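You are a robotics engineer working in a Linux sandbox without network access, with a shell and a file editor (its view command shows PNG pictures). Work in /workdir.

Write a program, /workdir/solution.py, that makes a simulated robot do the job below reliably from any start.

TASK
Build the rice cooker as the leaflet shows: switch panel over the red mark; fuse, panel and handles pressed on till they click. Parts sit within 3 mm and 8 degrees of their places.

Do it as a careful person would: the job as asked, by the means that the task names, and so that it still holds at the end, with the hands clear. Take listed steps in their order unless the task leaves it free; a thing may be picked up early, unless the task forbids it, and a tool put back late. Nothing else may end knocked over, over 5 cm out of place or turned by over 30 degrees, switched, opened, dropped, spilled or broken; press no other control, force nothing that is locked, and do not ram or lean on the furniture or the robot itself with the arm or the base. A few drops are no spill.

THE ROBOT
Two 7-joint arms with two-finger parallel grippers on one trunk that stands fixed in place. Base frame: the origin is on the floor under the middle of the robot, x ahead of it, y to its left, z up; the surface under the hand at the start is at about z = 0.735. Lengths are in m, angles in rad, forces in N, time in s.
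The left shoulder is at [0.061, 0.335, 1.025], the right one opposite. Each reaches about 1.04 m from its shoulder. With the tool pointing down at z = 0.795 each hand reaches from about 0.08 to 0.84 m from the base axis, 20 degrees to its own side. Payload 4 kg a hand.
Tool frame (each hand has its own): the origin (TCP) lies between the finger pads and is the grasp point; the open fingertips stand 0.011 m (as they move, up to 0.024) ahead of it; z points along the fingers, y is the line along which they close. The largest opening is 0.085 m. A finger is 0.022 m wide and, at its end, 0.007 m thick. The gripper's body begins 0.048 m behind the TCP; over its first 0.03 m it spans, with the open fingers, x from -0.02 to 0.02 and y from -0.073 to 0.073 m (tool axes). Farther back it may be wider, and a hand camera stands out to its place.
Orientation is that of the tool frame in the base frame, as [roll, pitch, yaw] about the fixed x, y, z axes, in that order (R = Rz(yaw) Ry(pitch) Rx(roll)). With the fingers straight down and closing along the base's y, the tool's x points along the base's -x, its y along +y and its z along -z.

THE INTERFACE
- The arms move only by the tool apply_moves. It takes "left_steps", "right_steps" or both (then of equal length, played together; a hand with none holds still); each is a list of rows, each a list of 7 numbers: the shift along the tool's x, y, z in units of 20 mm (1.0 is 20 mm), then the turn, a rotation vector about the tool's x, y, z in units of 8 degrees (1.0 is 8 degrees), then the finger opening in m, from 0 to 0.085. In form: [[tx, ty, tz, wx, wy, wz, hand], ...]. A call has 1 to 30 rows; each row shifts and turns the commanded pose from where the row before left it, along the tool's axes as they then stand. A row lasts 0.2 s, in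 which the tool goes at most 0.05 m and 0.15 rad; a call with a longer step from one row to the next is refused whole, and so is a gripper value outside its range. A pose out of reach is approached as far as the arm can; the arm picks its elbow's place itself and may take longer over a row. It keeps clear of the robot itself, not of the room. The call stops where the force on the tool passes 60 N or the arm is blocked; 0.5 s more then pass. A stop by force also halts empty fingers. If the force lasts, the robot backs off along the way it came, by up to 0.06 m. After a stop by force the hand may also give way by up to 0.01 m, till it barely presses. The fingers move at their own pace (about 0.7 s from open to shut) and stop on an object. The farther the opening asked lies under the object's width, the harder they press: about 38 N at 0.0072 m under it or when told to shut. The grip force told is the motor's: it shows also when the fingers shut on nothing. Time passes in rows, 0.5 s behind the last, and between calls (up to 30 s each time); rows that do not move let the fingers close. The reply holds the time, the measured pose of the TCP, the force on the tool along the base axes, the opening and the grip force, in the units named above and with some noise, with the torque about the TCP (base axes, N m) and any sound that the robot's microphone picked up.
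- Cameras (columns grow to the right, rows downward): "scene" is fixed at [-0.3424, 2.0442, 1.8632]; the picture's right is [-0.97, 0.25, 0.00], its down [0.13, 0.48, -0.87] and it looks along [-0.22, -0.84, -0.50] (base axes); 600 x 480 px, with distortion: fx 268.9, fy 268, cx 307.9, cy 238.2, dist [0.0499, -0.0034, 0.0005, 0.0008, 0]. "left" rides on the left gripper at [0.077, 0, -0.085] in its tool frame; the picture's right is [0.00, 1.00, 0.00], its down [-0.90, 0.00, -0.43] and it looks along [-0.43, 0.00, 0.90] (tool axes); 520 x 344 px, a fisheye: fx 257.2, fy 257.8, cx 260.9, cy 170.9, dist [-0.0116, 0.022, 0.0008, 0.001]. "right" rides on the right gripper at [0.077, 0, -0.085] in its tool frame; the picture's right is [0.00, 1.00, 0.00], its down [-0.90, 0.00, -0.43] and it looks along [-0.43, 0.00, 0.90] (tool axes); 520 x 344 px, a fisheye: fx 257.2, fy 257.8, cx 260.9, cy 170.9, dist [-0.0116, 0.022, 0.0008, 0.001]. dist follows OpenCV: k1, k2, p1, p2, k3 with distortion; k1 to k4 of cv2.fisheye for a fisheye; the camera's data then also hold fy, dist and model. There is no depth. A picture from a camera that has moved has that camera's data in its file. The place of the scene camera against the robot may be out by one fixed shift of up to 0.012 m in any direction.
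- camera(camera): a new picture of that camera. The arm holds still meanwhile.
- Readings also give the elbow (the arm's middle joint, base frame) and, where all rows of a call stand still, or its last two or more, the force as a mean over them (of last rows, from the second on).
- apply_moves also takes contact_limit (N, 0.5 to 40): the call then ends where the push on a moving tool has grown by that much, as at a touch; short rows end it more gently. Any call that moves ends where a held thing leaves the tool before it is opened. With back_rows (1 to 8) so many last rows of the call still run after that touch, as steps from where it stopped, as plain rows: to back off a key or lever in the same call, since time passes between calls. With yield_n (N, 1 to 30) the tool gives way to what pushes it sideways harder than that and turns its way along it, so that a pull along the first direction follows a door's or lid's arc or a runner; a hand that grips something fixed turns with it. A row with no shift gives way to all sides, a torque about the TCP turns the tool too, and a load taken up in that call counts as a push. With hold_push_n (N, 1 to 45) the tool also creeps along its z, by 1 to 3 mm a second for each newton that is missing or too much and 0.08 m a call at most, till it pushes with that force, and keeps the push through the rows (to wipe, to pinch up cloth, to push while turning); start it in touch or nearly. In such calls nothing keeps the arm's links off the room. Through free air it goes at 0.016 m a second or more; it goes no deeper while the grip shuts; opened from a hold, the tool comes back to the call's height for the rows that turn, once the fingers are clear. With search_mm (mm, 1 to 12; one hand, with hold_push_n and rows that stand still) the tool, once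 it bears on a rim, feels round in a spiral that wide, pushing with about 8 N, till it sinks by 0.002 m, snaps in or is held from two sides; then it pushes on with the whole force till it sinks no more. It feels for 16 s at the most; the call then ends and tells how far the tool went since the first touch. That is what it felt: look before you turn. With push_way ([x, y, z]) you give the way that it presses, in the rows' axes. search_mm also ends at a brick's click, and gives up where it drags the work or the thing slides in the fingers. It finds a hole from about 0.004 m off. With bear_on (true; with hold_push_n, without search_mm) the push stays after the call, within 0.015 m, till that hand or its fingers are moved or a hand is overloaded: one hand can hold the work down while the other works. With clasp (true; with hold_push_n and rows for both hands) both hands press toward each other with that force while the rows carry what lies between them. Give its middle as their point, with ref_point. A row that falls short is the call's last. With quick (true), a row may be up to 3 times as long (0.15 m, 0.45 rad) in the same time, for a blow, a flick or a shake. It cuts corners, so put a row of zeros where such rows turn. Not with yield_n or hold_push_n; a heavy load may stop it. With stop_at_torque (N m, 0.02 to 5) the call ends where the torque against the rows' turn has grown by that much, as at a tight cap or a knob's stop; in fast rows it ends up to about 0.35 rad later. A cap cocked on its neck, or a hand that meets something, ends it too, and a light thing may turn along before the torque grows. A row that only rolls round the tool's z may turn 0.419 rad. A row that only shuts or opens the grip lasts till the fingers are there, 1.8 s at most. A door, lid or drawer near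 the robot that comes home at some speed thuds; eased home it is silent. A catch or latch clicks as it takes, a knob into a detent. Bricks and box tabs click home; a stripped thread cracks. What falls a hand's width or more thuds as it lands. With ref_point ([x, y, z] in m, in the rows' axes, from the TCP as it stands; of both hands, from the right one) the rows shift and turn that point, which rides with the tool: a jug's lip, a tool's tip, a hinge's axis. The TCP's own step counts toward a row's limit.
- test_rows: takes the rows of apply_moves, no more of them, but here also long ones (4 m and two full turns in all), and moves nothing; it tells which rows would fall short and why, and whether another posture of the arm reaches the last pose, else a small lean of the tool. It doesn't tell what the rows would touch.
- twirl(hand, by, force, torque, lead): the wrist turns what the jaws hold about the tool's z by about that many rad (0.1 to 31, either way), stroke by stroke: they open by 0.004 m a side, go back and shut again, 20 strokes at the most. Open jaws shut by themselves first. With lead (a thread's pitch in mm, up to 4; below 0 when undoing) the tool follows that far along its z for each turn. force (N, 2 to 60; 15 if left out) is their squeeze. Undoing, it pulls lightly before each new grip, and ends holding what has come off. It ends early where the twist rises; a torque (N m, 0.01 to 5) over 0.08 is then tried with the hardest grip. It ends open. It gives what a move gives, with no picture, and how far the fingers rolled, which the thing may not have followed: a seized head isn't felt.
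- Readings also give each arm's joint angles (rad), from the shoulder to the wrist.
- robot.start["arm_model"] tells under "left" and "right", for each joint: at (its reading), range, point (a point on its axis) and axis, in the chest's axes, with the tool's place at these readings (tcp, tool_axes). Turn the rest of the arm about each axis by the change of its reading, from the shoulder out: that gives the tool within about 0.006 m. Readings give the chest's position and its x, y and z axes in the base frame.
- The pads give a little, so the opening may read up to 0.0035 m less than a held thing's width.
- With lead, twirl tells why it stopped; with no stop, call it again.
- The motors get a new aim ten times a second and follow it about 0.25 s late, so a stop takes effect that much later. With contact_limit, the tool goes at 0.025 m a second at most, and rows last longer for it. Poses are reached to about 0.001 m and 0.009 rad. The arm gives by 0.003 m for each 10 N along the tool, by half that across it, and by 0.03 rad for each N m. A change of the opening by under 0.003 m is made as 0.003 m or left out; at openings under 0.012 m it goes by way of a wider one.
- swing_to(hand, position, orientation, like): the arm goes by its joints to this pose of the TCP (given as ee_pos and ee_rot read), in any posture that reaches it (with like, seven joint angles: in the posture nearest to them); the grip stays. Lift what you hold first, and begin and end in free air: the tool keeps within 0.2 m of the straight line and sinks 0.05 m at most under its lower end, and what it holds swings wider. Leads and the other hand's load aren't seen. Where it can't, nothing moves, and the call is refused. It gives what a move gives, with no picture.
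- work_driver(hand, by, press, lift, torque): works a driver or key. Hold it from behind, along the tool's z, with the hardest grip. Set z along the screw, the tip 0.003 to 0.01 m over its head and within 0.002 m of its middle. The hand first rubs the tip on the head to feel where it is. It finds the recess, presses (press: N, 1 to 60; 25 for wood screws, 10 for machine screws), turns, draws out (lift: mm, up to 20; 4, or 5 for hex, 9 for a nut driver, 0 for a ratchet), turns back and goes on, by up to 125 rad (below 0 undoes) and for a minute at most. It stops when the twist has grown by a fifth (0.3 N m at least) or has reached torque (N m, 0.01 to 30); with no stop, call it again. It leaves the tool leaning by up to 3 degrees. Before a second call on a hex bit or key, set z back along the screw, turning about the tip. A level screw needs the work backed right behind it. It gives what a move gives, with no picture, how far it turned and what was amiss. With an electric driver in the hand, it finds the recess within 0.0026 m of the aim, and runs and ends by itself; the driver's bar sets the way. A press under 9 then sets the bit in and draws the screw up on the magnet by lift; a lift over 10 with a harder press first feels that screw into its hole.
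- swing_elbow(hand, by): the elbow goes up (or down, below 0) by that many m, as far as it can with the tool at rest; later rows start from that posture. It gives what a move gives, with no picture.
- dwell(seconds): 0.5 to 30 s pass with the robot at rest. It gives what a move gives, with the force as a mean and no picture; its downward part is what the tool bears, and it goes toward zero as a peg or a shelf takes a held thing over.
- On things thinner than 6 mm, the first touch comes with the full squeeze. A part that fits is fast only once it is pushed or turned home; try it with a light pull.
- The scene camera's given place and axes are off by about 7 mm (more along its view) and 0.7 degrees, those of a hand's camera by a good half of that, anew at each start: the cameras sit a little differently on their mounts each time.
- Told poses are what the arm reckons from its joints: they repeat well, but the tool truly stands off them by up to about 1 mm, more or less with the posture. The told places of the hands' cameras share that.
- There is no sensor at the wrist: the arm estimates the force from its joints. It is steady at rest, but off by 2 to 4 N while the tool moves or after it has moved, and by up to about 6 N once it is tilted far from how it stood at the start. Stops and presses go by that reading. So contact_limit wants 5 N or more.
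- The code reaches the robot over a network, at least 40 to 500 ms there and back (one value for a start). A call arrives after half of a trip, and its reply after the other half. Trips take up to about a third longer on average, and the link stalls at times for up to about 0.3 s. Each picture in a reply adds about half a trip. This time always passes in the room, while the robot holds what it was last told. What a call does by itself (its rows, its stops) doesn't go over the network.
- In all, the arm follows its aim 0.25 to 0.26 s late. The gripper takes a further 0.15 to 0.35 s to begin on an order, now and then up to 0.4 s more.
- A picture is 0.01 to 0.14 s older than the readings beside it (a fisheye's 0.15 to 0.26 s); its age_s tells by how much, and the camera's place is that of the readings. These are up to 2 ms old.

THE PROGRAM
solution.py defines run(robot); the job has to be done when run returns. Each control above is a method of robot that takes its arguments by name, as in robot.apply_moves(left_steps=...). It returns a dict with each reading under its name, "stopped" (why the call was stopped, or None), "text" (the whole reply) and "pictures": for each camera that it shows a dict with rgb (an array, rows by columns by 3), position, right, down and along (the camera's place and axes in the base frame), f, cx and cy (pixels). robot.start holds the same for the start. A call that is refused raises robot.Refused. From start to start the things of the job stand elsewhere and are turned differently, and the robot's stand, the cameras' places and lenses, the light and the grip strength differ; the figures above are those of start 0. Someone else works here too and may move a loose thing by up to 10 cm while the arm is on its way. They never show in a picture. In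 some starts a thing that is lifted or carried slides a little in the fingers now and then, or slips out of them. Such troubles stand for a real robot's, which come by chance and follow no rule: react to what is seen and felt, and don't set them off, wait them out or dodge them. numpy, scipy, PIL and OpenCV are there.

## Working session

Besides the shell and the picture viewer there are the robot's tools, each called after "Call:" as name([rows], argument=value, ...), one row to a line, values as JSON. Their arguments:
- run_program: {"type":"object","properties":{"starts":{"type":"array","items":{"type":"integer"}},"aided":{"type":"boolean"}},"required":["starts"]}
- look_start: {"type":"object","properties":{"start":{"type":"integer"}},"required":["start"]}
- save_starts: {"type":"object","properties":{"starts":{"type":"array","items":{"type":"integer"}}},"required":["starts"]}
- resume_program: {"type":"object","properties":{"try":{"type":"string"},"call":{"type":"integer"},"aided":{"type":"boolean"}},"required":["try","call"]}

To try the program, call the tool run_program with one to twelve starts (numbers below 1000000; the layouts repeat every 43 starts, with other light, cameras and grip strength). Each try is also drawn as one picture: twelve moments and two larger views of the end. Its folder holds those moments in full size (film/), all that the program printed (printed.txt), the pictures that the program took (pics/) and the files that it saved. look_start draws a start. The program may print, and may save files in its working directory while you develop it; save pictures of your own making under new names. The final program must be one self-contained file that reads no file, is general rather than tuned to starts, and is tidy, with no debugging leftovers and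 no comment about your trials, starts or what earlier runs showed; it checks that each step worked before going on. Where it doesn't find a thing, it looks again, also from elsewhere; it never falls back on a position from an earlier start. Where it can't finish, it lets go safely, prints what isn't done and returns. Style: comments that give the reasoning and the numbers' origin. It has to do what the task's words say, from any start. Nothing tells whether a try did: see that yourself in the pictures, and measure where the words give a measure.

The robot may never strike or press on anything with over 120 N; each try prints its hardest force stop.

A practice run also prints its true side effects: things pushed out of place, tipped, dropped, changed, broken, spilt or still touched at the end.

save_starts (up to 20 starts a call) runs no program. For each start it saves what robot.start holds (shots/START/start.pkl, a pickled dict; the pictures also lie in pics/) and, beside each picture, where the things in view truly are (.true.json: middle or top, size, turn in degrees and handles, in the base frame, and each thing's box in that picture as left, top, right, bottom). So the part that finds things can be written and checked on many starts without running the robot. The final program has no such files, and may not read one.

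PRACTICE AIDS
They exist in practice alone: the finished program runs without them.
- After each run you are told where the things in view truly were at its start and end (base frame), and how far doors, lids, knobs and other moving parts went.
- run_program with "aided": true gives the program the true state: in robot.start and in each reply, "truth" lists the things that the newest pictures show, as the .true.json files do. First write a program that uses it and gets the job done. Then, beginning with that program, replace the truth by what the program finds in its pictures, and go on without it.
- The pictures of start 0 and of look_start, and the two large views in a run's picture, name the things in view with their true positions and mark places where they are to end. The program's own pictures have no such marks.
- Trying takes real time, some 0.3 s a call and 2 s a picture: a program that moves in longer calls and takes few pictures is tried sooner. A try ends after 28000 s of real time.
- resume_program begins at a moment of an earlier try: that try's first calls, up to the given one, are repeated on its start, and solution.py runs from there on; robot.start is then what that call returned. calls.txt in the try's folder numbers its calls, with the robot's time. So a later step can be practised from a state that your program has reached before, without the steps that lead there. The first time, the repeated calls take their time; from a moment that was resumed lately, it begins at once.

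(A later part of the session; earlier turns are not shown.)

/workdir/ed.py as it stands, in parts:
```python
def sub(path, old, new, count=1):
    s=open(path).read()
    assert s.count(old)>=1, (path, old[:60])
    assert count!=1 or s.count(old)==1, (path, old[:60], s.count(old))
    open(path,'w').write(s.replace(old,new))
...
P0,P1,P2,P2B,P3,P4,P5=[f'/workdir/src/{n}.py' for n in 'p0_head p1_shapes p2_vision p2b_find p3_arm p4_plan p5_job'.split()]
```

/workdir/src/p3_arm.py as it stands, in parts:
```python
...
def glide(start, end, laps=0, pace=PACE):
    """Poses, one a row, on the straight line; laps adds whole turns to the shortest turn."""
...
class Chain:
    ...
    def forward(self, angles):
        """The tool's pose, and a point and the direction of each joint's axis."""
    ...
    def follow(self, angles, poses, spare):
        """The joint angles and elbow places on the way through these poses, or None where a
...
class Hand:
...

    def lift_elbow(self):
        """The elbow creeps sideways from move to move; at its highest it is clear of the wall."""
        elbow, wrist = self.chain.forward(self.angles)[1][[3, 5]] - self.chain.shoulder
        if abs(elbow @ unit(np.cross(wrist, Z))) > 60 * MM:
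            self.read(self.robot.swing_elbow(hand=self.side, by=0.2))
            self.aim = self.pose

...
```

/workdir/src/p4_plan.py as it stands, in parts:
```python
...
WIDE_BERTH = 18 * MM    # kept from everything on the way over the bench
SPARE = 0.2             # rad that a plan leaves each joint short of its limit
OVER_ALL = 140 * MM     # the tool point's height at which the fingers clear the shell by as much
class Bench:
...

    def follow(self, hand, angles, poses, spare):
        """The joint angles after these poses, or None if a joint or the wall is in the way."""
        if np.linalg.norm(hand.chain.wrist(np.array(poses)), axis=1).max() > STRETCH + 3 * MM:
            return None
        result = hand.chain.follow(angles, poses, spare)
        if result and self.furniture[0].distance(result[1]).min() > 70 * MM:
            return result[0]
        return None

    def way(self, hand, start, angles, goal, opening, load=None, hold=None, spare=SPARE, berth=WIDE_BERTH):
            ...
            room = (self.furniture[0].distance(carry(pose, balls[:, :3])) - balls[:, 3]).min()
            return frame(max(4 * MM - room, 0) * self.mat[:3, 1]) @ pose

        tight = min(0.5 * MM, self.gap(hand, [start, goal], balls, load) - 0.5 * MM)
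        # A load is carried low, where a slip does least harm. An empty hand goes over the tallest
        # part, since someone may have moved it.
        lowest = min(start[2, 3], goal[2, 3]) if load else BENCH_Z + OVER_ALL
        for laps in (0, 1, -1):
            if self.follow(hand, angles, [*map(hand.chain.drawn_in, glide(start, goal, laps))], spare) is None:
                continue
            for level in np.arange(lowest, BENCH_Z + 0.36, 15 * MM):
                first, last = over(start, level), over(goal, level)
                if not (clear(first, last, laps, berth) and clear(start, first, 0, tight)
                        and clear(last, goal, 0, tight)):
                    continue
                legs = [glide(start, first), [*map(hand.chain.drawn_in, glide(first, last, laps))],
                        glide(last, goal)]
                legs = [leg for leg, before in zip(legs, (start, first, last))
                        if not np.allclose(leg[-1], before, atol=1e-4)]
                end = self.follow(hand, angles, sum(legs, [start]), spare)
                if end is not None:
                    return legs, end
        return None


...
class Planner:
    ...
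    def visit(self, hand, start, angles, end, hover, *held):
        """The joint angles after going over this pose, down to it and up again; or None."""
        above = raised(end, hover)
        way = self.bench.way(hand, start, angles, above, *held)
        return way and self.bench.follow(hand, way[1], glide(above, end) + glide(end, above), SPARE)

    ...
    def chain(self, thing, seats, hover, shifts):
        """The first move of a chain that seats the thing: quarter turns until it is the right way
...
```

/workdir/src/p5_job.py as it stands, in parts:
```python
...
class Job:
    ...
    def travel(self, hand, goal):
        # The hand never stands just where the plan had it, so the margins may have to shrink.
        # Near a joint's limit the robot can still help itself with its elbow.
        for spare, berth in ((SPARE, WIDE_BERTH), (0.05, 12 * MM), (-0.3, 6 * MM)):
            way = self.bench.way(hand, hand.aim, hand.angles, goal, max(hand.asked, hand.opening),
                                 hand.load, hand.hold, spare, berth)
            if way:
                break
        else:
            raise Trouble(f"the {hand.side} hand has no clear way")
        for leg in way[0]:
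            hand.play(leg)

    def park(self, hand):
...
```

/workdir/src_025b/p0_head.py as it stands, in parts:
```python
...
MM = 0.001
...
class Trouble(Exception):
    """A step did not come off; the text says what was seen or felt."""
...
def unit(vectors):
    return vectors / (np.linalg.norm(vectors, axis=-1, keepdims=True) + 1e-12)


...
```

```bash
cd /workdir && cat src/dev.py; cat t60.py; cat jl.py; cat ed.py
```

```text
# ================================================================ development hooks (not in the final file)
import pickle, traceback, time
LOG = []
NOTES = []
NAMES = {'rice cooker base': BASE, 'ceramic post': POST, 'switch arm': LEVER, 'sensor spring': SPRING,
         'heating plate': PLATE, 'pot sensor': SENSOR, 'rice cooker shell': SHELL, 'inner pot': POT,
         'rice cooker lid': LID, 'thermal fuse': FUSE, 'switch panel': PANEL, 'side handle': HANDLE}


class Spy:
    def __init__(self, robot):
        self._robot, self.start, self.Refused = robot, robot.start, robot.Refused
        self.calls = 0
        self.last = robot.start
        self.now = robot.start.get("time_s", 0)
        self.truth = robot.start.get("truth") or []
        LOG.append(("start", {}, robot.start))

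    def __getattr__(self, name):
        def call(**kw):
            reply = getattr(self._robot, name)(**kw)
            self.calls += 1
            self.last = reply
            self.now = reply.get("time_s", self.now)
            if name == "camera":
                self.truth = reply.get("truth") or []
            LOG.append((name, kw, reply))
            extra = {k: v for k, v in reply.items() if k not in KNOWN and not k.startswith(("left", "right", "chest", "stopped in"))}
            why = reply.get("stopped") or ""
            if why and "changed by as much" not in why:
                extra["open"] = reply.get("left_opening"), reply.get("right_opening")
            if "changed by as much as was asked" in why:
                why = ""
            if extra or why:
                print(f"    [{self.calls}] {name}", why, extra or "")
            return reply
        return call


KNOWN = {"stopped", "text", "time_s", "truth", "pictures", "taken"}


def against_truth(thing, axes=np.eye(3)):
    kind = thing.kind
    centre = carry(thing.pose, (kind.low + kind.high) / 2)
    same = [t for t in SPY.truth if NAMES.get(t["name"]) is kind]
    if not same:
        return ""
    t = min(same, key=lambda t: np.linalg.norm(t["centre"] - centre))
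    return f"| t-e {np.round((t['centre'] - centre) @ axes / MM, 1)} tilt {t['tilt']}"


def faces_truth(thing):
    for t in SPY.truth:
        if NAMES.get(t["name"]) is thing.kind:
            axes = turn(t["yaw"] * DEG * Z) @ turn(t["tilt"] * DEG * X)
            return f"z agree {axes[:, 2] @ thing.pose[:3, 2]:.1f} y agree {axes[:, 1] @ thing.pose[:3, 1]:.1f}"


def found_note(thing, share):
    if JOB.rounds > 1 or share < 0.6:
        print(f"  found {thing.kind.name} {share:.2f}", np.round(thing.middle / MM), np.round(thing.pose[2, :3]))


def note(tag, thing, fit, before, shot, axes=np.eye(3)):
    move = (thing.middle - carry(before, thing.kind.middle)) @ axes / MM
    twist = turn_vector(thing.pose[:3, :3] @ before[:3, :3].T) @ axes / DEG
    print(f"  [{SPY.calls}] {tag} {thing.kind.name.split()[-1]} {fit.share:.2f}/{fit.count} d{np.round(move, 1)} r{np.round(twist, 1)}",
          against_truth(thing, axes))
    NOTES.append((SPY.calls, tag, thing.kind.name, thing.pose, before, shot.eye.error,
                  [(t.kind.name, t.pose) for t in JOB.bench.things if t is not thing], shot.eye.gain, tuple(fit)))


def tell(move, final):
    thing = move.thing
    pick, put = thing.pose @ move.grip.pose, move.goal @ move.grip.pose
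    (h0, l0), (h1, l1) = heading_and_lean(pick), heading_and_lean(put)
    print(f"[{SPY.calls}] t={SPY.now:.0f} {thing.kind.name} {'SEAT' if final else 'down'} {move.hand.side} w{move.grip.width / MM:.0f}",
          np.round(thing.middle / MM), f"h{h0 / DEG:.0f} l{np.linalg.norm(l0) / DEG:.0f} ->", np.round(move.goal[:3, 3] / MM),
          f"h{h1 / DEG:.0f} l{np.linalg.norm(l1) / DEG:.0f}")


SNAPS = {}
RESUME = None


def snapshot(job, step):
    things = job.bench.things
    SNAPS[SPY.calls] = dict(
        step=[s is step for s in STEPS].index(True), mat=job.bench.mat, start={k: v for k, v in FIRST.items() if k != "truth"}, rounds=job.rounds,
        things=[(t.kind.name, t.pose, things.index(t.host) if t.host else None, STEPS.index(t.step) if t.step else None, t.faces_known) for t in things],
        hands=[(h.aim, h.asked, h.eye.error, h.eye.gain, h.pose, h.angles, h.opening) for h in job.hands])


def restore(robot, snap):
    global JOB, FIRST
    FIRST = robot.start = snap["start"]
    job = Job(robot)
    kinds = {k.name: k for k in COUNTS}
    job.bench.furnish(snap["mat"])
    job.rounds = snap["rounds"]
    job.bench.things[:] = [Thing(kinds[t[0]], t[1]) for t in snap["things"]]
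    for kind in (BASE, SHELL, None):
      for thing, (_, pose, host, step, known) in zip(job.bench.things, snap["things"]):
        if kind in (None, thing.kind):
            thing.host = None if host is None else job.bench.things[host]
            thing.pose, thing.step, thing.faces_known = pose, None if step is None else STEPS[step], known
    for h, values in zip(job.hands, snap["hands"]):
        h.aim, h.asked, h.eye.error, h.eye.gain, h.pose, h.angles, h.opening = values
    return job, STEPS[snap["step"]:]


def experiment(job, steps):
    job.build((Trouble,))
    job.withdraw((Trouble,))


_run = run
_init = Job.__init__


def _new_init(self, robot):
    global JOB
    JOB = self
    _init(self, robot)


Job.__init__ = _new_init


def run(robot):
    global SPY
    global FIRST
    SPY = Spy(robot)
    FIRST = robot.start
    np.set_printoptions(precision=4, suppress=True, linewidth=200)
    import builtins
    out = open("dev.txt", "w")
    real = builtins.print
    globals()["print"] = lambda *a, **k: (real(*a, **k, file=out), out.flush())
    try:
        if RESUME:
            SPY.calls = RESUME[1]
            experiment(*restore(SPY, pickle.load(open(f"/workdir/runs/{RESUME[0]}/snaps.pkl", "rb"))[RESUME[1]]))
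        else:
            _run(SPY)
    except Exception:
        print(traceback.format_exc())
        real(traceback.format_exc()[-200:])
    real("end", SPY.calls, round(SPY.now), "left", len(JOB.steps_left()))
    with open("log.pkl", "wb") as f:
        pickle.dump(LOG, f)
    with open("notes.pkl", "wb") as f:
        pickle.dump(NOTES, f)
    with open("snaps.pkl", "wb") as f:
        pickle.dump(SNAPS, f)
from jl import *
def why(job,h,goal,load=None,hold=None):
    b=job.bench
    for laps in(0,1,-1):
        poses=[*map(h.chain.drawn_in,glide(h.aim,goal,laps))]
        r=h.chain.follow(h.angles,poses,-3)
        A=np.array([h.chain.follow(h.angles,poses[:i+1],-3)[0] for i in range(0,len(poses),2)]) if r else None
        print(laps,r and (A.min(0).round(2),A.max(0).round(2),b.furniture[0].distance(r[1]).min().round(3)))
    print('stretch',np.linalg.norm(h.chain.wrist(goal)),np.linalg.norm(h.chain.wrist(h.aim)),'angles',h.angles)
    for spare,berth in((.2,18*MM),(-.3,6*MM)): print(bool(b.way(h,h.aim,h.angles,goal,h.opening,load,hold,spare,berth)))
job,L,shots=job_at(26,135,441);h=job.right
N=notes(26,135);n=[n for n in N if n[0]==441][-1]
p=job.the(PANEL);p.pose=n[3];hold=inverse(h.pose)@n[3]
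g=resting(PANEL,.360,-.010,0)
for hd in range(0,360,30):
    g=resting(PANEL,.360,-.010,hd*DEG);t=raised(g@inverse(hold),HOVER)
    if abs(heading_and_lean(t)[0]/DEG-120)<14: print(hd);why(job,h,t,p,hold)
job,L,shots=job_at(26,130,349);h=job.right
t=frame((.464,-.222,.875),tool_axes(-93*DEG))
print(h.angles, heading_and_lean(h.aim));why(job,h,t)
from dl import *
class Fake:
    def __init__(s,start): s.start=start
def job_at(run,st,call):
    d=glob.glob(f'/workdir/runs/{run:03d}_start{st}')[0]
    S=pickle.load(open(d+'/snaps.pkl','rb'));L,shots=load(run,st)
    ks=[k for k in S if k<=call];snap=S[max(ks) if ks else min(S)]
    job=Job(Fake(snap['start']));job.bench.furnish(snap['mat']);job.rounds=snap['rounds']
    job.bench.things[:]=[Thing(KINDS[t[0]],t[1]) for t in snap['things']]
    for kind in (BASE,SHELL,None):
        for thing,(_,pose,host,step,known) in zip(job.bench.things,snap['things']):
            if kind in (None,thing.kind):
                thing.host=None if host is None else job.bench.things[host]
                thing.pose,thing.step,thing.faces_known=pose,None if step is None else STEPS[step],known
    r=next(r for n,k,r in L[call::-1] if 'left_ee_pos' in r and 'left_joint angles' in r)
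    for h,v in zip(job.hands,snap['hands']):
        h.eye.error,h.eye.gain=v[2],v[3];h.read({'stopped':None,**r});h.aim=h.pose
    for s in shots: s.eye=job.left.eye if s.side=='left' else job.right.eye
    return job,L,shots
def sub(path, old, new, count=1):
    s=open(path).read()
    assert s.count(old)>=1, (path, old[:60])
    assert count!=1 or s.count(old)==1, (path, old[:60], s.count(old))
    open(path,'w').write(s.replace(old,new))
def between(path, start, end, new):
    s=open(path).read(); a=s.index(start); b=s.index(end,a)
    open(path,'w').write(s[:a]+new+s[b:])
P0,P1,P2,P2B,P3,P4,P5=[f'/workdir/src/{n}.py' for n in 'p0_head p1_shapes p2_vision p2b_find p3_arm p4_plan p5_job'.split()]
```

```bash
cd /workdir && cat > e12.py <<'EOF'
from ed import *
sub(P3,'''    def lift_elbow(self):
        """The elbow creeps sideways from move to move; at its highest it is clear of the wall."""
        elbow, wrist = self.chain.forward(self.angles)[1][[3, 5]] - self.chain.shoulder
        if abs(elbow @ unit(np.cross(wrist, Z))) > 60 * MM:''','''    def lift_elbow(self, allowed=60 * MM):
        """The elbow creeps sideways from move to move; at its highest it is clear of the wall."""
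        elbow, wrist = self.chain.forward(self.angles)[1][[3, 5]] - self.chain.shoulder
        if abs(elbow @ unit(np.cross(wrist, Z))) > allowed:''')
sub(P4,'''    def follow(self, hand, angles, poses, spare):''','''    def follow(self, hand, angles, poses, spare=SPARE, berth=WIDE_BERTH):''')
sub(P4,'''.min() > 70 * MM:
            return result[0]''','''.min() > ELBOW + berth:
            return result[0]''')
sub(P4,'''SPARE = 0.2 ''','''ELBOW = 52 * MM         # the arm's radius at its middle joint, rounded up
SPARE = 0.2 ''')
sub(P4,'''glide(start, goal, laps))], spare) is None:''','''glide(start, goal, laps))], spare, berth) is None:''')
sub(P4,'''sum(legs, [start]), spare)''','''sum(legs, [start]), spare, berth)''')
sub(P4,'''glide(end, above), SPARE)''','''glide(end, above))''')
sub(P5,'''            if way:
                break
        else:
            raise Trouble(f"the {hand.side} hand has no clear way")''','''            if way:
                break
            hand.lift_elbow(20 * MM)
        else:
            raise Trouble(f"the {hand.side} hand has no clear way")''')
EOF
python e12.py && sh b.sh && python t60.py 2>&1 | tail -20; cat src/p0_head.py
```

```text
210
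0 (array([-0.19,  0.58, -0.78,  1.72, -0.22,  0.44, -2.39]), array([ 1.48,  0.89,  0.31,  2.  ,  0.47,  0.9 , -1.24]), np.float64(0.063))
1 (array([-0.46,  0.68, -1.72,  1.67,  0.51,  0.66, -2.32]), array([1.5 , 1.67, 0.3 , 1.99, 1.1 , 1.11, 3.89]), np.float64(-0.033))
-1 None
stretch 0.43061311756848747 0.5106111663746863 angles [ 1.525  0.974  0.333  1.651  0.487  1.004 -2.41 ]
False
True
[ 0.255  0.784 -0.072  1.206  0.147  0.927 -0.351] (np.float64(-3.118785502697893), array([ 0.0039, -0.241 ,  0.    ]))
0 (array([-0.12,  0.53, -0.54,  1.27,  0.17,  0.86, -0.25]), array([ 0.23,  0.76, -0.1 ,  1.85,  0.35,  0.92,  0.93]), np.float64(0.129))
1 None
-1 (array([ 0.27,  0.64, -0.04,  1.23, -0.74,  0.89, -4.18]), array([ 0.98,  0.77,  1.13,  1.87,  0.12,  1.06, -0.47]), np.float64(0.233))
stretch 0.44644571898496244 0.6065220429695556 angles [ 0.255  0.784 -0.072  1.206  0.147  0.927 -0.351]
True
True
"""Build the rice cooker of the leaflet, part by part.

The program keeps a model of the bench: every part is a few boxes and tubes with a pose.
The hand cameras find the parts by their outlines and colours, and each pose is fitted
anew just before the part is gripped or something is put on it. A small planner chooses
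hand, grip and way so that nothing is touched; a part that lies on its side, or that no
single grip can bring to its seat, is first stood on a free spot of the bench. Every part
is looked at in its seat before the next one is fetched.

Lengths are in metres (MM turns millimetres into them), poses are 4 x 4 matrices in the
robot's base frame.
"""
import copy
import heapq
import itertools
from collections import Counter, namedtuple
from contextlib import contextmanager, suppress
from functools import cache, cached_property

import cv2
import numpy as np
from scipy.spatial.transform import Rotation

MM = 0.001
DEG = np.pi / 180
X, Y, Z = np.eye(3)
BENCH_Z = 0.735                       # the top of the bench, as the task gives it


class Trouble(Exception):
    """A step did not come off; the text says what was seen or felt."""


# ---------------------------------------------------------------- poses

def turn(vector):
    """The rotation matrix of a rotation vector."""
    return cv2.Rodrigues(np.asarray(vector, float))[0]


def turn_vector(matrix):
    return Rotation.from_matrix(matrix).as_rotvec()


def frame(origin=(0, 0, 0), axes=np.eye(3)):
    pose = np.eye(4)
    pose[:3, :3], pose[:3, 3] = axes, origin
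    return pose


def spin(angle):
    return frame(axes=turn(angle * Z))


def raised(pose, height):
    return frame(height * Z) @ pose


def inverse(pose):
    return frame(-pose[:3, :3].T @ pose[:3, 3], pose[:3, :3].T)


def carry(pose, points):
    """Points given in the pose's own axes, in the outer frame."""
    return points @ pose[:3, :3].T + pose[:3, 3]


def nudged(pose, step, axes, pivot):
    """The pose shifted by step[:3] and turned about the pivot by step[3:], both in these axes."""
    rotation = turn(axes @ step[3:])
    return frame(pivot - rotation @ pivot + axes @ step[:3], rotation) @ pose


def apart(a, b):
    """The distance and the angle between two poses."""
    cosine = (np.trace(a[:3, :3].T @ b[:3, :3]) - 1) / 2
    return np.linalg.norm(a[:3, 3] - b[:3, 3]), np.arccos(np.clip(cosine, -1, 1))


def unit(vectors):
    return vectors / (np.linalg.norm(vectors, axis=-1, keepdims=True) + 1e-12)


def polar(radius, degrees):
    return radius * np.cos(degrees * DEG), radius * np.sin(degrees * DEG)
```

Call:
run_program(starts=[138,139,141,142,143,144,145,146,147,148,172,173], aided=true)

```text
start 138: the program ran to its end; ended at 1209 s after 724 calls; force stops 0; side effects: none; picture: runs/027_start138/film.png
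truly, at the start (base frame, m): rice cooker base middle [0.614, -0.105, 0.748], turned -90.0 degrees; ceramic post middle [0.644, -0.235, 0.746], turned -75.0 degrees; ceramic post middle [0.364, 0.024, 0.746], turned 166.0 degrees; ceramic post middle [0.424, -0.09, 0.746], turned 111.0 degrees; switch arm middle [0.439, -0.152, 0.739], turned -116.0 degrees; sensor spring middle [0.714, -0.273, 0.741], turned -92.0 degrees; heating plate middle [0.442, 0.154, 0.745], turned 160.0 degrees; pot sensor middle [0.499, -0.05, 0.743], turned 8.0 degrees; rice cooker shell middle [0.694, 0.15, 0.785], turned -90.0 degrees; inner pot middle [0.674, -0.395, 0.78], turned 176.0 degrees; rice cooker lid middle [0.362, -0.341, 0.756], turned 0.0 degrees; thermal fuse middle [0.447, -0.015, 0.741], turned 141.0 degrees; switch panel middle [0.739, -0.155, 0.743], turned -68.0 degrees; side handle middle [0.372, -0.062, 0.744], turned 48.0 degrees; side handle middle [0.548, -0.227, 0.744], turned 130.0 degrees; steel thumb nut middle [0.48, 0.313, 0.741], turned -90.0 degrees
truly, at the end (base frame, m): rice cooker base middle [0.615, -0.105, 0.748], turned -90.0 degrees; heating plate middle [0.615, -0.104, 0.764], turned 150.0 degrees; rice cooker shell middle [0.607, -0.103, 0.801], turned -91.0 degrees; inner pot middle [0.616, -0.104, 0.818], turned 176.0 degrees; rice cooker lid middle [0.617, -0.104, 0.877], turned 3.0 degrees; switch panel middle [0.525, -0.102, 0.787], turned -91.0 degrees; side handle middle [0.618, -0.009, 0.83], turned 89.0 degrees; side handle middle [0.614, -0.198, 0.83], turned 89.0 degrees; motor end bell middle [0.525, 0.393, 0.754], turned 0.0 degrees; motor stator middle [0.525, 0.478, 0.753], turned 0.0 degrees; steel thumb nut middle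 [0.535, 0.313, 0.741], turned -90.0 degrees; front fan guard middle [0.7, 0.371, 0.754], turned 0.0 degrees; motor rotor middle [0.755, 0.508, 0.8], turned -90.0 degrees; guard cap middle [0.755, 0.581, 0.742], turned -90.0 degrees
end 724 1209 left 0

start 139: the program ran to its end; ended at 1383 s after 769 calls; force stops 0; side effects: none; picture: runs/027_start139/film.png
truly, at the start (base frame, m): rice cooker base middle [0.612, -0.104, 0.748], turned -93.0 degrees; ceramic post middle [0.745, -0.114, 0.746], turned 4.0 degrees; ceramic post middle [0.499, -0.056, 0.746], turned -108.0 degrees; ceramic post middle [0.413, 0.121, 0.746], turned -72.0 degrees; switch arm middle [0.379, -0.111, 0.739], turned 108.0 degrees; sensor spring middle [0.583, -0.222, 0.741], turned 7.0 degrees; heating plate middle [0.53, 0.161, 0.745], turned -90.0 degrees; pot sensor middle [0.7, -0.234, 0.743], turned -168.0 degrees; rice cooker shell middle [0.701, 0.13, 0.785], turned -90.0 degrees; inner pot middle [0.682, -0.389, 0.78], turned -89.0 degrees; rice cooker lid middle [0.373, -0.345, 0.756], turned 82.0 degrees; thermal fuse middle [0.761, -0.274, 0.741], turned 11.0 degrees; switch panel middle [0.481, -0.171, 0.743], turned -98.0 degrees; side handle middle [0.538, 0.034, 0.744], turned -8.0 degrees; side handle middle [0.507, -0.249, 0.744], turned 106.0 degrees; steel thumb nut middle [0.535, 0.313, 0.741], turned -90.0 degrees
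truly, at the end (base frame, m): rice cooker base middle [0.612, -0.103, 0.748], turned -92.0 degrees; heating plate middle [0.612, -0.103, 0.764], turned -92.0 degrees; rice cooker shell middle [0.603, -0.103, 0.801], turned -92.0 degrees; inner pot middle [0.612, -0.103, 0.818], turned -90.0 degrees; rice cooker lid middle [0.613, -0.104, 0.877], turned 81.0 degrees; switch panel middle [0.521, -0.101, 0.787], turned -91.0 degrees; side handle middle [0.609, -0.198, 0.83], turned 89.0 degrees; motor end bell middle [0.525, 0.393, 0.754], turned 0.0 degrees; motor stator middle [0.525, 0.478, 0.753], turned 0.0 degrees; steel thumb nut middle [0.48, 0.313, 0.741], turned -90.0 degrees; steel thumb nut middle [0.535, 0.313, 0.741], turned -90.0 degrees; front fan guard middle [0.7, 0.371, 0.754], turned 0.0 degrees; motor rotor middle [0.755, 0.508, 0.8], turned -90.0 degrees; guard cap middle [0.755, 0.581, 0.742], turned -90.0 degrees
end 769 1383 left 0

start 141: the program ran to its end; ended at 1504 s after 854 calls; force stops 0; side effects: none; picture: runs/027_start141/film.png
truly, at the start (base frame, m): rice cooker base middle [0.592, -0.158, 0.748], turned -180.0 degrees; ceramic post middle [0.445, -0.195, 0.746], turned -64.0 degrees; ceramic post middle [0.737, -0.147, 0.746], turned -16.0 degrees; ceramic post middle [0.608, 0.024, 0.746], turned 43.0 degrees; switch arm middle [0.609, -0.286, 0.739], turned -101.0 degrees; sensor spring middle [0.707, -0.076, 0.741], turned -131.0 degrees; heating plate middle [0.504, 0.144, 0.745], turned -57.0 degrees; rice cooker shell middle [0.741, 0.089, 0.785], turned -93.0 degrees; inner pot middle [0.765, -0.41, 0.78], turned -90.0 degrees; rice cooker lid middle [0.586, -0.444, 0.756], turned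 96.0 degrees; thermal fuse middle [0.711, -0.259, 0.741], turned 17.0 degrees; switch panel middle [0.509, -0.29, 0.743], turned 104.0 degrees; side handle middle [0.55, 0.004, 0.744], turned 166.0 degrees; side handle middle [0.457, -0.097, 0.744], turned 97.0 degrees; steel thumb nut middle [0.53, 0.263, 0.741], turned -90.0 degrees; steel thumb nut middle [0.585, 0.263, 0.741], turned -90.0 degrees
truly, at the end (base frame, m): rice cooker base middle [0.592, -0.158, 0.748], turned -180.0 degrees; switch arm middle [0.592, -0.13, 0.747], turned -180.0 degrees; sensor spring middle [0.593, -0.158, 0.757], turned -131.0 degrees; heating plate middle [0.592, -0.159, 0.764], turned -61.0 degrees; pot sensor middle [0.811, -0.075, 0.743], turned 167.0 degrees; rice cooker shell middle [0.592, -0.15, 0.801], turned -180.0 degrees; inner pot middle [0.592, -0.159, 0.818], turned -90.0 degrees; rice cooker lid middle [0.593, -0.159, 0.877], turned 96.0 degrees; switch panel middle [0.592, -0.067, 0.787], turned -180.0 degrees; side handle middle [0.687, -0.159, 0.83], turned 180.0 degrees; side handle middle [0.498, -0.159, 0.83], turned -179.0 degrees; motor end bell middle [0.575, 0.343, 0.754], turned 0.0 degrees; motor stator middle [0.575, 0.428, 0.753], turned 0.0 degrees; steel thumb nut middle [0.53, 0.263, 0.741], turned -90.0 degrees; steel thumb nut middle [0.585, 0.263, 0.741], turned -90.0 degrees; front fan guard middle [0.75, 0.321, 0.754], turned 0.0 degrees
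end 854 1504 left 0

start 142: the program ran to its end; ended at 1173 s after 731 calls; force stops 0; side effects: none; picture: runs/027_start142/film.png
truly, at the start (base frame, m): rice cooker base middle [0.652, -0.105, 0.748], turned -90.0 degrees; ceramic post middle [0.384, 0.031, 0.746], turned 150.0 degrees; ceramic post middle [0.538, -0.181, 0.746], turned -27.0 degrees; ceramic post middle [0.606, 0.006, 0.746], turned 176.0 degrees; switch arm middle [0.617, -0.332, 0.739], turned 41.0 degrees; sensor spring middle [0.766, -0.157, 0.741], turned 143.0 degrees; heating plate middle [0.568, 0.157, 0.745], turned -81.0 degrees; pot sensor middle [0.694, -0.234, 0.743], turned -88.0 degrees; rice cooker shell middle [0.742, 0.125, 0.785], turned -90.0 degrees; inner pot middle [0.762, -0.357, 0.78], turned -88.0 degrees; rice cooker lid middle [0.438, -0.371, 0.756], turned -155.0 degrees; switch panel middle [0.802, -0.058, 0.743], turned 152.0 degrees; side handle middle [0.536, -0.015, 0.744], turned 169.0 degrees; side handle middle [0.444, 0.01, 0.744], turned -60.0 degrees; steel thumb nut middle [0.53, 0.313, 0.741], turned -90.0 degrees; steel thumb nut middle [0.585, 0.313, 0.741], turned -90.0 degrees
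truly, at the end (base frame, m): rice cooker base middle [0.651, -0.105, 0.748], turned -90.0 degrees; heating plate middle [0.653, -0.104, 0.764], turned -90.0 degrees; rice cooker shell middle [0.643, -0.104, 0.801], turned -89.0 degrees; inner pot middle [0.653, -0.104, 0.818], turned -88.0 degrees; rice cooker lid middle [0.653, -0.105, 0.877], turned -155.0 degrees; switch panel middle [0.561, -0.105, 0.787], turned -90.0 degrees; motor end bell middle [0.575, 0.393, 0.754], turned 0.0 degrees; motor stator middle [0.575, 0.478, 0.753], turned 0.0 degrees; steel thumb nut middle [0.53, 0.313, 0.741], turned -90.0 degrees; steel thumb nut middle [0.585, 0.313, 0.741], turned -90.0 degrees; front fan guard middle [0.75, 0.371, 0.754], turned 0.0 degrees; motor rotor middle [0.805, 0.508, 0.8], turned -90.0 degrees; guard cap middle [0.805, 0.581, 0.742], turned -90.0 degrees
end 731 1173 left 0

start 143: the program ran to its end; ended at 1175 s after 667 calls; force stops 0; side effects: none; picture: runs/027_start143/film.png
truly, at the start (base frame, m): rice cooker base middle [0.614, -0.205, 0.748], turned -90.0 degrees; ceramic post middle [0.498, -0.085, 0.746], turned 113.0 degrees; ceramic post middle [0.554, -0.322, 0.746], turned 152.0 degrees; ceramic post middle [0.501, -0.038, 0.746], turned -69.0 degrees; switch arm middle [0.482, -0.226, 0.739], turned 0.0 degrees; sensor spring middle [0.502, -0.141, 0.741], turned -49.0 degrees; heating plate middle [0.444, 0.093, 0.745], turned -3.0 degrees; pot sensor middle [0.658, -0.334, 0.743], turned 120.0 degrees; rice cooker shell middle [0.673, 0.048, 0.785], turned -93.0 degrees; inner pot middle [0.715, -0.46, 0.78], turned -90.0 degrees; rice cooker lid middle [0.535, -0.441, 0.756], turned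 -86.0 degrees; thermal fuse middle [0.757, -0.209, 0.741], turned -174.0 degrees; switch panel middle [0.409, -0.266, 0.743], turned -20.0 degrees; side handle middle [0.39, -0.179, 0.744], turned -18.0 degrees; side handle middle [0.383, -0.396, 0.744], turned 21.0 degrees; steel thumb nut middle [0.48, 0.213, 0.741], turned -90.0 degrees
truly, at the end (base frame, m): rice cooker base middle [0.615, -0.205, 0.748], turned -90.0 degrees; rice cooker shell middle [0.606, -0.205, 0.801], turned -90.0 degrees; inner pot middle [0.615, -0.205, 0.818], turned -89.0 degrees; rice cooker lid middle [0.616, -0.205, 0.877], turned -86.0 degrees; switch panel middle [0.524, -0.205, 0.787], turned -90.0 degrees; motor end bell middle [0.525, 0.293, 0.754], turned 0.0 degrees; motor stator middle [0.525, 0.378, 0.753], turned 0.0 degrees; steel thumb nut middle [0.535, 0.213, 0.741], turned -90.0 degrees; front fan guard middle [0.7, 0.271, 0.754], turned 0.0 degrees; motor rotor middle [0.755, 0.408, 0.8], turned -90.0 degrees; guard cap middle [0.755, 0.481, 0.742], turned -90.0 degrees
end 667 1175 left 0

start 144: the program ran to its end; ended at 1426 s after 753 calls; force stops 0; side effects: none; picture: runs/027_start144/film.png
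truly, at the start (base frame, m): rice cooker base middle [0.621, -0.103, 0.748], turned -89.0 degrees; ceramic post middle [0.448, 0.011, 0.746], turned 86.0 degrees; ceramic post middle [0.543, 0.22, 0.746], turned -87.0 degrees; ceramic post middle [0.559, 0.182, 0.746], turned -36.0 degrees; switch arm middle [0.483, -0.255, 0.739], turned -4.0 degrees; sensor spring middle [0.757, -0.133, 0.741], turned -12.0 degrees; heating plate middle [0.443, 0.198, 0.745], turned -164.0 degrees; pot sensor middle [0.743, -0.233, 0.743], turned 13.0 degrees; rice cooker shell middle [0.701, 0.13, 0.785], turned -90.0 degrees; inner pot middle [0.693, -0.385, 0.78], turned -90.0 degrees; rice cooker lid middle [0.339, -0.332, 0.756], turned 101.0 degrees; thermal fuse middle [0.494, 0.013, 0.741], turned -24.0 degrees; switch panel middle [0.383, -0.135, 0.743], turned -33.0 degrees; side handle middle [0.599, -0.246, 0.744], turned 79.0 degrees; side handle middle [0.499, 0.063, 0.744], turned 121.0 degrees; steel thumb nut middle [0.48, 0.313, 0.741], turned -90.0 degrees
truly, at the end (base frame, m): rice cooker base middle [0.621, -0.103, 0.748], turned -89.0 degrees; heating plate middle [0.622, -0.103, 0.764], turned 150.0 degrees; pot sensor middle [0.622, -0.102, 0.771], turned 4.0 degrees; rice cooker shell middle [0.613, -0.103, 0.801], turned -87.0 degrees; inner pot middle [0.623, -0.104, 0.818], turned -87.0 degrees; rice cooker lid middle [0.623, -0.103, 0.877], turned 74.0 degrees; switch panel middle [0.531, -0.107, 0.787], turned -87.0 degrees; side handle middle [0.627, -0.197, 0.83], turned 92.0 degrees; side handle middle [0.618, -0.008, 0.83], turned 93.0 degrees; motor end bell middle [0.525, 0.393, 0.754], turned 0.0 degrees; motor stator middle [0.525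, 0.478, 0.753], turned 0.0 degrees; steel thumb nut middle [0.48, 0.313, 0.741], turned -90.0 degrees; spacer sleeve middle [0.48, 0.543, 0.741], turned -90.0 degrees; steel thumb nut middle [0.535, 0.313, 0.741], turned -90.0 degrees; front fan guard middle [0.7, 0.371, 0.754], turned 0.0 degrees; motor rotor middle [0.755, 0.508, 0.8], turned -90.0 degrees
end 753 1426 left 0

start 145: the program ran to its end; ended at 1347 s after 745 calls; force stops 0; side effects: none; picture: runs/027_start145/film.png
truly, at the start (base frame, m): rice cooker base middle [0.626, -0.11, 0.748], turned -110.0 degrees; ceramic post middle [0.465, 0.028, 0.746], turned -145.0 degrees; ceramic post middle [0.355, -0.145, 0.746], turned 2.0 degrees; ceramic post middle [0.438, -0.008, 0.746], turned 123.0 degrees; switch arm middle [0.491, -0.207, 0.739], turned -4.0 degrees; sensor spring middle [0.524, -0.274, 0.741], turned -144.0 degrees; heating plate middle [0.433, 0.155, 0.745], turned 141.0 degrees; pot sensor middle [0.766, -0.181, 0.743], turned 26.0 degrees; rice cooker shell middle [0.688, 0.123, 0.785], turned -93.0 degrees; inner pot middle [0.715, -0.36, 0.78], turned -90.0 degrees; rice cooker lid middle [0.534, -0.388, 0.756], turned 96.0 degrees; thermal fuse middle [0.748, -0.252, 0.741], turned 4.0 degrees; switch panel middle [0.417, -0.303, 0.743], turned 165.0 degrees; side handle middle [0.415, -0.163, 0.744], turned -160.0 degrees; side handle middle [0.384, -0.222, 0.744], turned 112.0 degrees; steel thumb nut middle [0.535, 0.313, 0.741], turned -90.0 degrees
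truly, at the end (base frame, m): rice cooker base middle [0.627, -0.11, 0.748], turned -110.0 degrees; heating plate middle [0.628, -0.111, 0.764], turned 130.0 degrees; pot sensor middle [0.629, -0.11, 0.771], turned 22.0 degrees; rice cooker shell middle [0.618, -0.108, 0.801], turned -111.0 degrees; inner pot middle [0.626, -0.112, 0.818], turned -95.0 degrees; rice cooker lid middle [0.626, -0.112, 0.877], turned 90.0 degrees; switch panel middle [0.541, -0.079, 0.787], turned -110.0 degrees; side handle middle [0.593, -0.2, 0.83], turned -111.0 degrees; side handle middle [0.66, -0.023, 0.83], turned 70.0 degrees; motor end bell middle [0.525, 0.393, 0.754], turned 0.0 degrees; motor stator middle [0.525, 0.478, 0.753], turned 0.0 degrees; front fan guard middle [0.7, 0.371, 0.754], turned 0.0 degrees; motor rotor middle [0.755, 0.508, 0.8], turned -90.0 degrees; guard cap middle [0.755, 0.581, 0.742], turned -90.0 degrees
end 745 1346 left 0

start 146: the program ran to its end; ended at 1065 s after 651 calls; force stops 0; side effects: none; picture: runs/027_start146/film.png
truly, at the start (base frame, m): rice cooker base middle [0.666, -0.111, 0.748], turned -89.0 degrees; ceramic post middle [0.49, -0.132, 0.746], turned -75.0 degrees; ceramic post middle [0.651, -0.24, 0.746], turned 107.0 degrees; ceramic post middle [0.563, 0.143, 0.746], turned -20.0 degrees; switch arm middle [0.488, -0.205, 0.739], turned 100.0 degrees; sensor spring middle [0.542, -0.127, 0.741], turned 159.0 degrees; heating plate middle [0.405, 0.065, 0.745], turned 156.0 degrees; rice cooker shell middle [0.751, 0.13, 0.785], turned -90.0 degrees; inner pot middle [0.753, -0.362, 0.78], turned -97.0 degrees; rice cooker lid middle [0.539, -0.362, 0.756], turned -171.0 degrees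; thermal fuse middle [0.525, -0.068, 0.741], turned 157.0 degrees; switch panel middle [0.806, -0.077, 0.743], turned -43.0 degrees; side handle middle [0.403, -0.185, 0.744], turned 87.0 degrees; side handle middle [0.596, -0.233, 0.744], turned -101.0 degrees; steel thumb nut middle [0.53, 0.313, 0.741], turned -90.0 degrees; steel thumb nut middle [0.585, 0.313, 0.741], turned -90.0 degrees
truly, at the end (base frame, m): rice cooker base middle [0.667, -0.111, 0.748], turned -89.0 degrees; heating plate middle [0.668, -0.111, 0.764], turned 150.0 degrees; rice cooker shell middle [0.658, -0.112, 0.801], turned -89.0 degrees; inner pot middle [0.668, -0.112, 0.818], turned -96.0 degrees; rice cooker lid middle [0.668, -0.112, 0.877], turned -169.0 degrees; switch panel middle [0.576, -0.113, 0.787], turned -89.0 degrees; side handle middle [0.666, -0.017, 0.83], turned 91.0 degrees; motor end bell middle [0.575, 0.393, 0.754], turned 0.0 degrees; motor stator middle [0.575, 0.478, 0.753], turned 0.0 degrees; front fan guard middle [0.75, 0.371, 0.754], turned 0.0 degrees; motor rotor middle [0.805, 0.508, 0.8], turned -90.0 degrees; guard cap middle [0.805, 0.581, 0.742], turned -90.0 degrees
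end 651 1065 left 0

start 147: the program ran to its end; ended at 1310 s after 789 calls; force stops 0; side effects: none; picture: runs/027_start147/film.png
truly, at the start (base frame, m): rice cooker base middle [0.605, -0.125, 0.748], turned -88.0 degrees; ceramic post middle [0.413, -0.096, 0.746], turned 7.0 degrees; ceramic post middle [0.629, 0.016, 0.746], turned 65.0 degrees; switch arm middle [0.356, -0.239, 0.739], turned -116.0 degrees; sensor spring middle [0.415, 0.001, 0.741], turned -160.0 degrees; heating plate middle [0.314, 0.062, 0.745], turned -93.0 degrees; pot sensor middle [0.705, 0.012, 0.743], turned 78.0 degrees; rice cooker shell middle [0.686, 0.151, 0.785], turned -85.0 degrees; inner pot middle [0.715, -0.36, 0.78], turned -90.0 degrees; rice cooker lid middle [0.513, -0.373, 0.756], turned -99.0 degrees; thermal fuse middle [0.721, -0.035, 0.741], turned 78.0 degrees; switch panel middle [0.538, 0.015, 0.743], turned 82.0 degrees; side handle middle [0.481, -0.137, 0.744], turned 14.0 degrees; side handle middle [0.451, -0.195, 0.744], turned -100.0 degrees; steel thumb nut middle [0.48, 0.313, 0.741], turned -90.0 degrees; steel thumb nut middle [0.535, 0.313, 0.741], turned -90.0 degrees
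truly, at the end (base frame, m): rice cooker base middle [0.606, -0.125, 0.748], turned -87.0 degrees; heating plate middle [0.606, -0.126, 0.764], turned -87.0 degrees; rice cooker shell middle [0.596, -0.126, 0.801], turned -87.0 degrees; inner pot middle [0.605, -0.125, 0.818], turned -87.0 degrees; rice cooker lid middle [0.606, -0.125, 0.877], turned -96.0 degrees; switch panel middle [0.514, -0.131, 0.787], turned -87.0 degrees; side handle middle [0.61, -0.22, 0.83], turned 93.0 degrees; side handle middle [0.6, -0.031, 0.83], turned -86.0 degrees; motor end bell middle [0.525, 0.393, 0.754], turned 0.0 degrees; motor stator middle [0.525, 0.478, 0.753], turned 0.0 degrees; steel thumb nut middle [0.48, 0.313, 0.741], turned -90.0 degrees; steel thumb nut middle [0.535, 0.313, 0.741], turned -90.0 degrees; front fan guard middle [0.7, 0.371, 0.754], turned 0.0 degrees; motor rotor middle [0.755, 0.508, 0.8], turned -90.0 degrees; guard cap middle [0.755, 0.581, 0.742], turned -90.0 degrees
end 789 1310 left 0

start 148: the program ran to its end; ended at 1680 s after 799 calls; force stops 0; side effects: none; picture: runs/027_start148/film.png
truly, at the start (base frame, m): rice cooker base middle [0.693, -0.102, 0.748], turned -174.0 degrees; ceramic post middle [0.392, -0.198, 0.746], turned 97.0 degrees; ceramic post middle [0.458, -0.192, 0.746], turned 125.0 degrees; ceramic post middle [0.385, -0.107, 0.746], turned -118.0 degrees; switch arm middle [0.571, -0.324, 0.739], turned 98.0 degrees; sensor spring middle [0.57, -0.149, 0.741], turned 157.0 degrees; heating plate middle [0.453, 0.184, 0.745], turned 63.0 degrees; pot sensor middle [0.526, -0.054, 0.743], turned 17.0 degrees; rice cooker shell middle [0.695, 0.127, 0.785], turned -91.0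 degrees; inner pot middle [0.708, -0.358, 0.78], turned -88.0 degrees; rice cooker lid middle [0.435, -0.397, 0.756], turned 92.0 degrees; thermal fuse middle [0.66, -0.239, 0.741], turned 31.0 degrees; switch panel middle [0.54, -0.226, 0.743], turned 44.0 degrees; side handle middle [0.486, 0.062, 0.744], turned 150.0 degrees; side handle middle [0.467, -0.085, 0.744], turned -178.0 degrees; steel thumb nut middle [0.535, 0.313, 0.741], turned -90.0 degrees
truly, at the end (base frame, m): rice cooker base middle [0.693, -0.112, 0.748], turned -173.0 degrees; heating plate middle [0.693, -0.112, 0.764], turned 68.0 degrees; pot sensor middle [0.693, -0.112, 0.771], turned 25.0 degrees; rice cooker shell middle [0.692, -0.105, 0.801], turned -173.0 degrees; inner pot middle [0.708, -0.358, 0.78], turned -88.0 degrees; rice cooker lid middle [0.435, -0.397, 0.756], turned 92.0 degrees; switch panel middle [0.498, 0.089, 0.743], turned -103.0 degrees; side handle middle [0.787, -0.102, 0.83], turned -173.0 degrees; side handle middle [0.599, -0.126, 0.83], turned -173.0 degrees; motor end bell middle [0.525, 0.393, 0.754], turned 0.0 degrees; motor stator middle [0.525, 0.478, 0.753], turned 0.0 degrees; steel thumb nut middle [0.48, 0.313, 0.741], turned -90.0 degrees; spacer sleeve middle [0.48, 0.543, 0.741], turned -90.0 degrees; steel thumb nut middle [0.535, 0.313, 0.741], turned -90.0 degrees; front fan guard middle [0.7, 0.371, 0.754], turned 0.0 degrees; motor rotor middle [0.755, 0.508, 0.8], turned -90.0 degrees
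end 799 1680 left 3

start 172: the program ran to its end; ended at 1093 s after 711 calls; force stops 0; side effects: none; picture: runs/027_start172/film.png
truly, at the start (base frame, m): rice cooker base middle [0.624, -0.098, 0.748], turned -98.0 degrees; ceramic post middle [0.381, 0.036, 0.746], turned 8.0 degrees; ceramic post middle [0.437, 0.021, 0.746], turned 138.0 degrees; ceramic post middle [0.517, -0.238, 0.746], turned 51.0 degrees; switch arm middle [0.391, -0.163, 0.739], turned -162.0 degrees; sensor spring middle [0.651, -0.224, 0.741], turned 68.0 degrees; heating plate middle [0.386, 0.161, 0.745], turned -135.0 degrees; pot sensor middle [0.754, -0.191, 0.743], turned -153.0 degrees; rice cooker shell middle [0.608, 0.115, 0.785], turned -89.0 degrees; inner pot middle [0.715, -0.36, 0.78], turned -90.0 degrees; rice cooker lid middle [0.464, -0.358, 0.756], turned -97.0 degrees; thermal fuse middle [0.753, -0.069, 0.741], turned 67.0 degrees; switch panel middle [0.482, -0.07, 0.743], turned -115.0 degrees; side handle middle [0.373, -0.073, 0.744], turned -145.0 degrees; side handle middle [0.595, -0.263, 0.744], turned -42.0 degrees; steel thumb nut middle [0.48, 0.313, 0.741], turned -90.0 degrees
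truly, at the end (base frame, m): rice cooker base middle [0.625, -0.098, 0.748], turned -98.0 degrees; heating plate middle [0.625, -0.098, 0.764], turned -98.0 degrees; pot sensor middle [0.626, -0.099, 0.771], turned -143.0 degrees; rice cooker shell middle [0.616, -0.097, 0.801], turned -98.0 degrees; inner pot middle [0.625, -0.099, 0.818], turned -83.0 degrees; rice cooker lid middle [0.625, -0.099, 0.877], turned -90.0 degrees; switch panel middle [0.534, -0.086, 0.787], turned -98.0 degrees; side handle middle [0.638, -0.005, 0.83], turned -98.0 degrees; motor end bell middle [0.525, 0.393, 0.754], turned 0.0 degrees; motor stator middle [0.525, 0.478, 0.753], turned 0.0 degrees; front fan guard middle [0.7, 0.371, 0.754], turned 0.0 degrees; motor rotor middle [0.755, 0.508, 0.8], turned -90.0 degrees; guard cap middle [0.755, 0.581, 0.742], turned -90.0 degrees
end 711 1093 left 0

start 173: the program ran to its end; ended at 1569 s after 825 calls; force stops 0; side effects: none; picture: runs/027_start173/film.png
truly, at the start (base frame, m): rice cooker base middle [0.595, -0.163, 0.748], turned 1.0 degrees; ceramic post middle [0.392, -0.032, 0.746], turned 78.0 degrees; ceramic post middle [0.69, -0.047, 0.746], turned 53.0 degrees; ceramic post middle [0.366, -0.095, 0.746], turned 35.0 degrees; switch arm middle [0.547, 0.071, 0.739], turned -54.0 degrees; sensor spring middle [0.592, -0.04, 0.741], turned 89.0 degrees; heating plate middle [0.406, 0.203, 0.745], turned -178.0 degrees; pot sensor middle [0.446, -0.092, 0.743], turned 178.0 degrees; rice cooker shell middle [0.701, 0.13, 0.785], turned -90.0 degrees; inner pot middle [0.707, -0.377, 0.78], turned -94.0 degrees; rice cooker lid middle [0.525, -0.355, 0.756], turned -94.0 degrees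; thermal fuse middle [0.743, -0.124, 0.741], turned -143.0 degrees; switch panel middle [0.738, -0.236, 0.743], turned -87.0 degrees; side handle middle [0.464, -0.222, 0.744], turned 87.0 degrees; side handle middle [0.506, 0.007, 0.744], turned 104.0 degrees; steel thumb nut middle [0.48, 0.313, 0.741], turned -90.0 degrees
truly, at the end (base frame, m): rice cooker base middle [0.593, -0.162, 0.748], turned 0.0 degrees; heating plate middle [0.593, -0.161, 0.764], turned -119.0 degrees; pot sensor middle [0.594, -0.161, 0.771], turned -178.0 degrees; rice cooker shell middle [0.593, -0.171, 0.801], turned 1.0 degrees; inner pot middle [0.593, -0.162, 0.818], turned -92.0 degrees; rice cooker lid middle [0.592, -0.161, 0.877], turned -94.0 degrees; switch panel middle [0.594, -0.253, 0.787], turned 1.0 degrees; side handle middle [0.687, -0.16, 0.83], turned 1.0 degrees; side handle middle [0.498, -0.163, 0.83], turned -179.0 degrees; motor end bell middle [0.525, 0.393, 0.754], turned 0.0 degrees; motor stator middle [0.525, 0.478, 0.753], turned 0.0 degrees; steel thumb nut middle [0.48, 0.313, 0.741], turned -90.0 degrees; spacer sleeve middle [0.48, 0.543, 0.741], turned -90.0 degrees; steel thumb nut middle [0.535, 0.313, 0.741], turned -90.0 degrees; front fan guard middle [0.7, 0.371, 0.754], turned 0.0 degrees; motor rotor middle [0.755, 0.508, 0.8], turned -90.0 degrees
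end 825 1568 left 0
```

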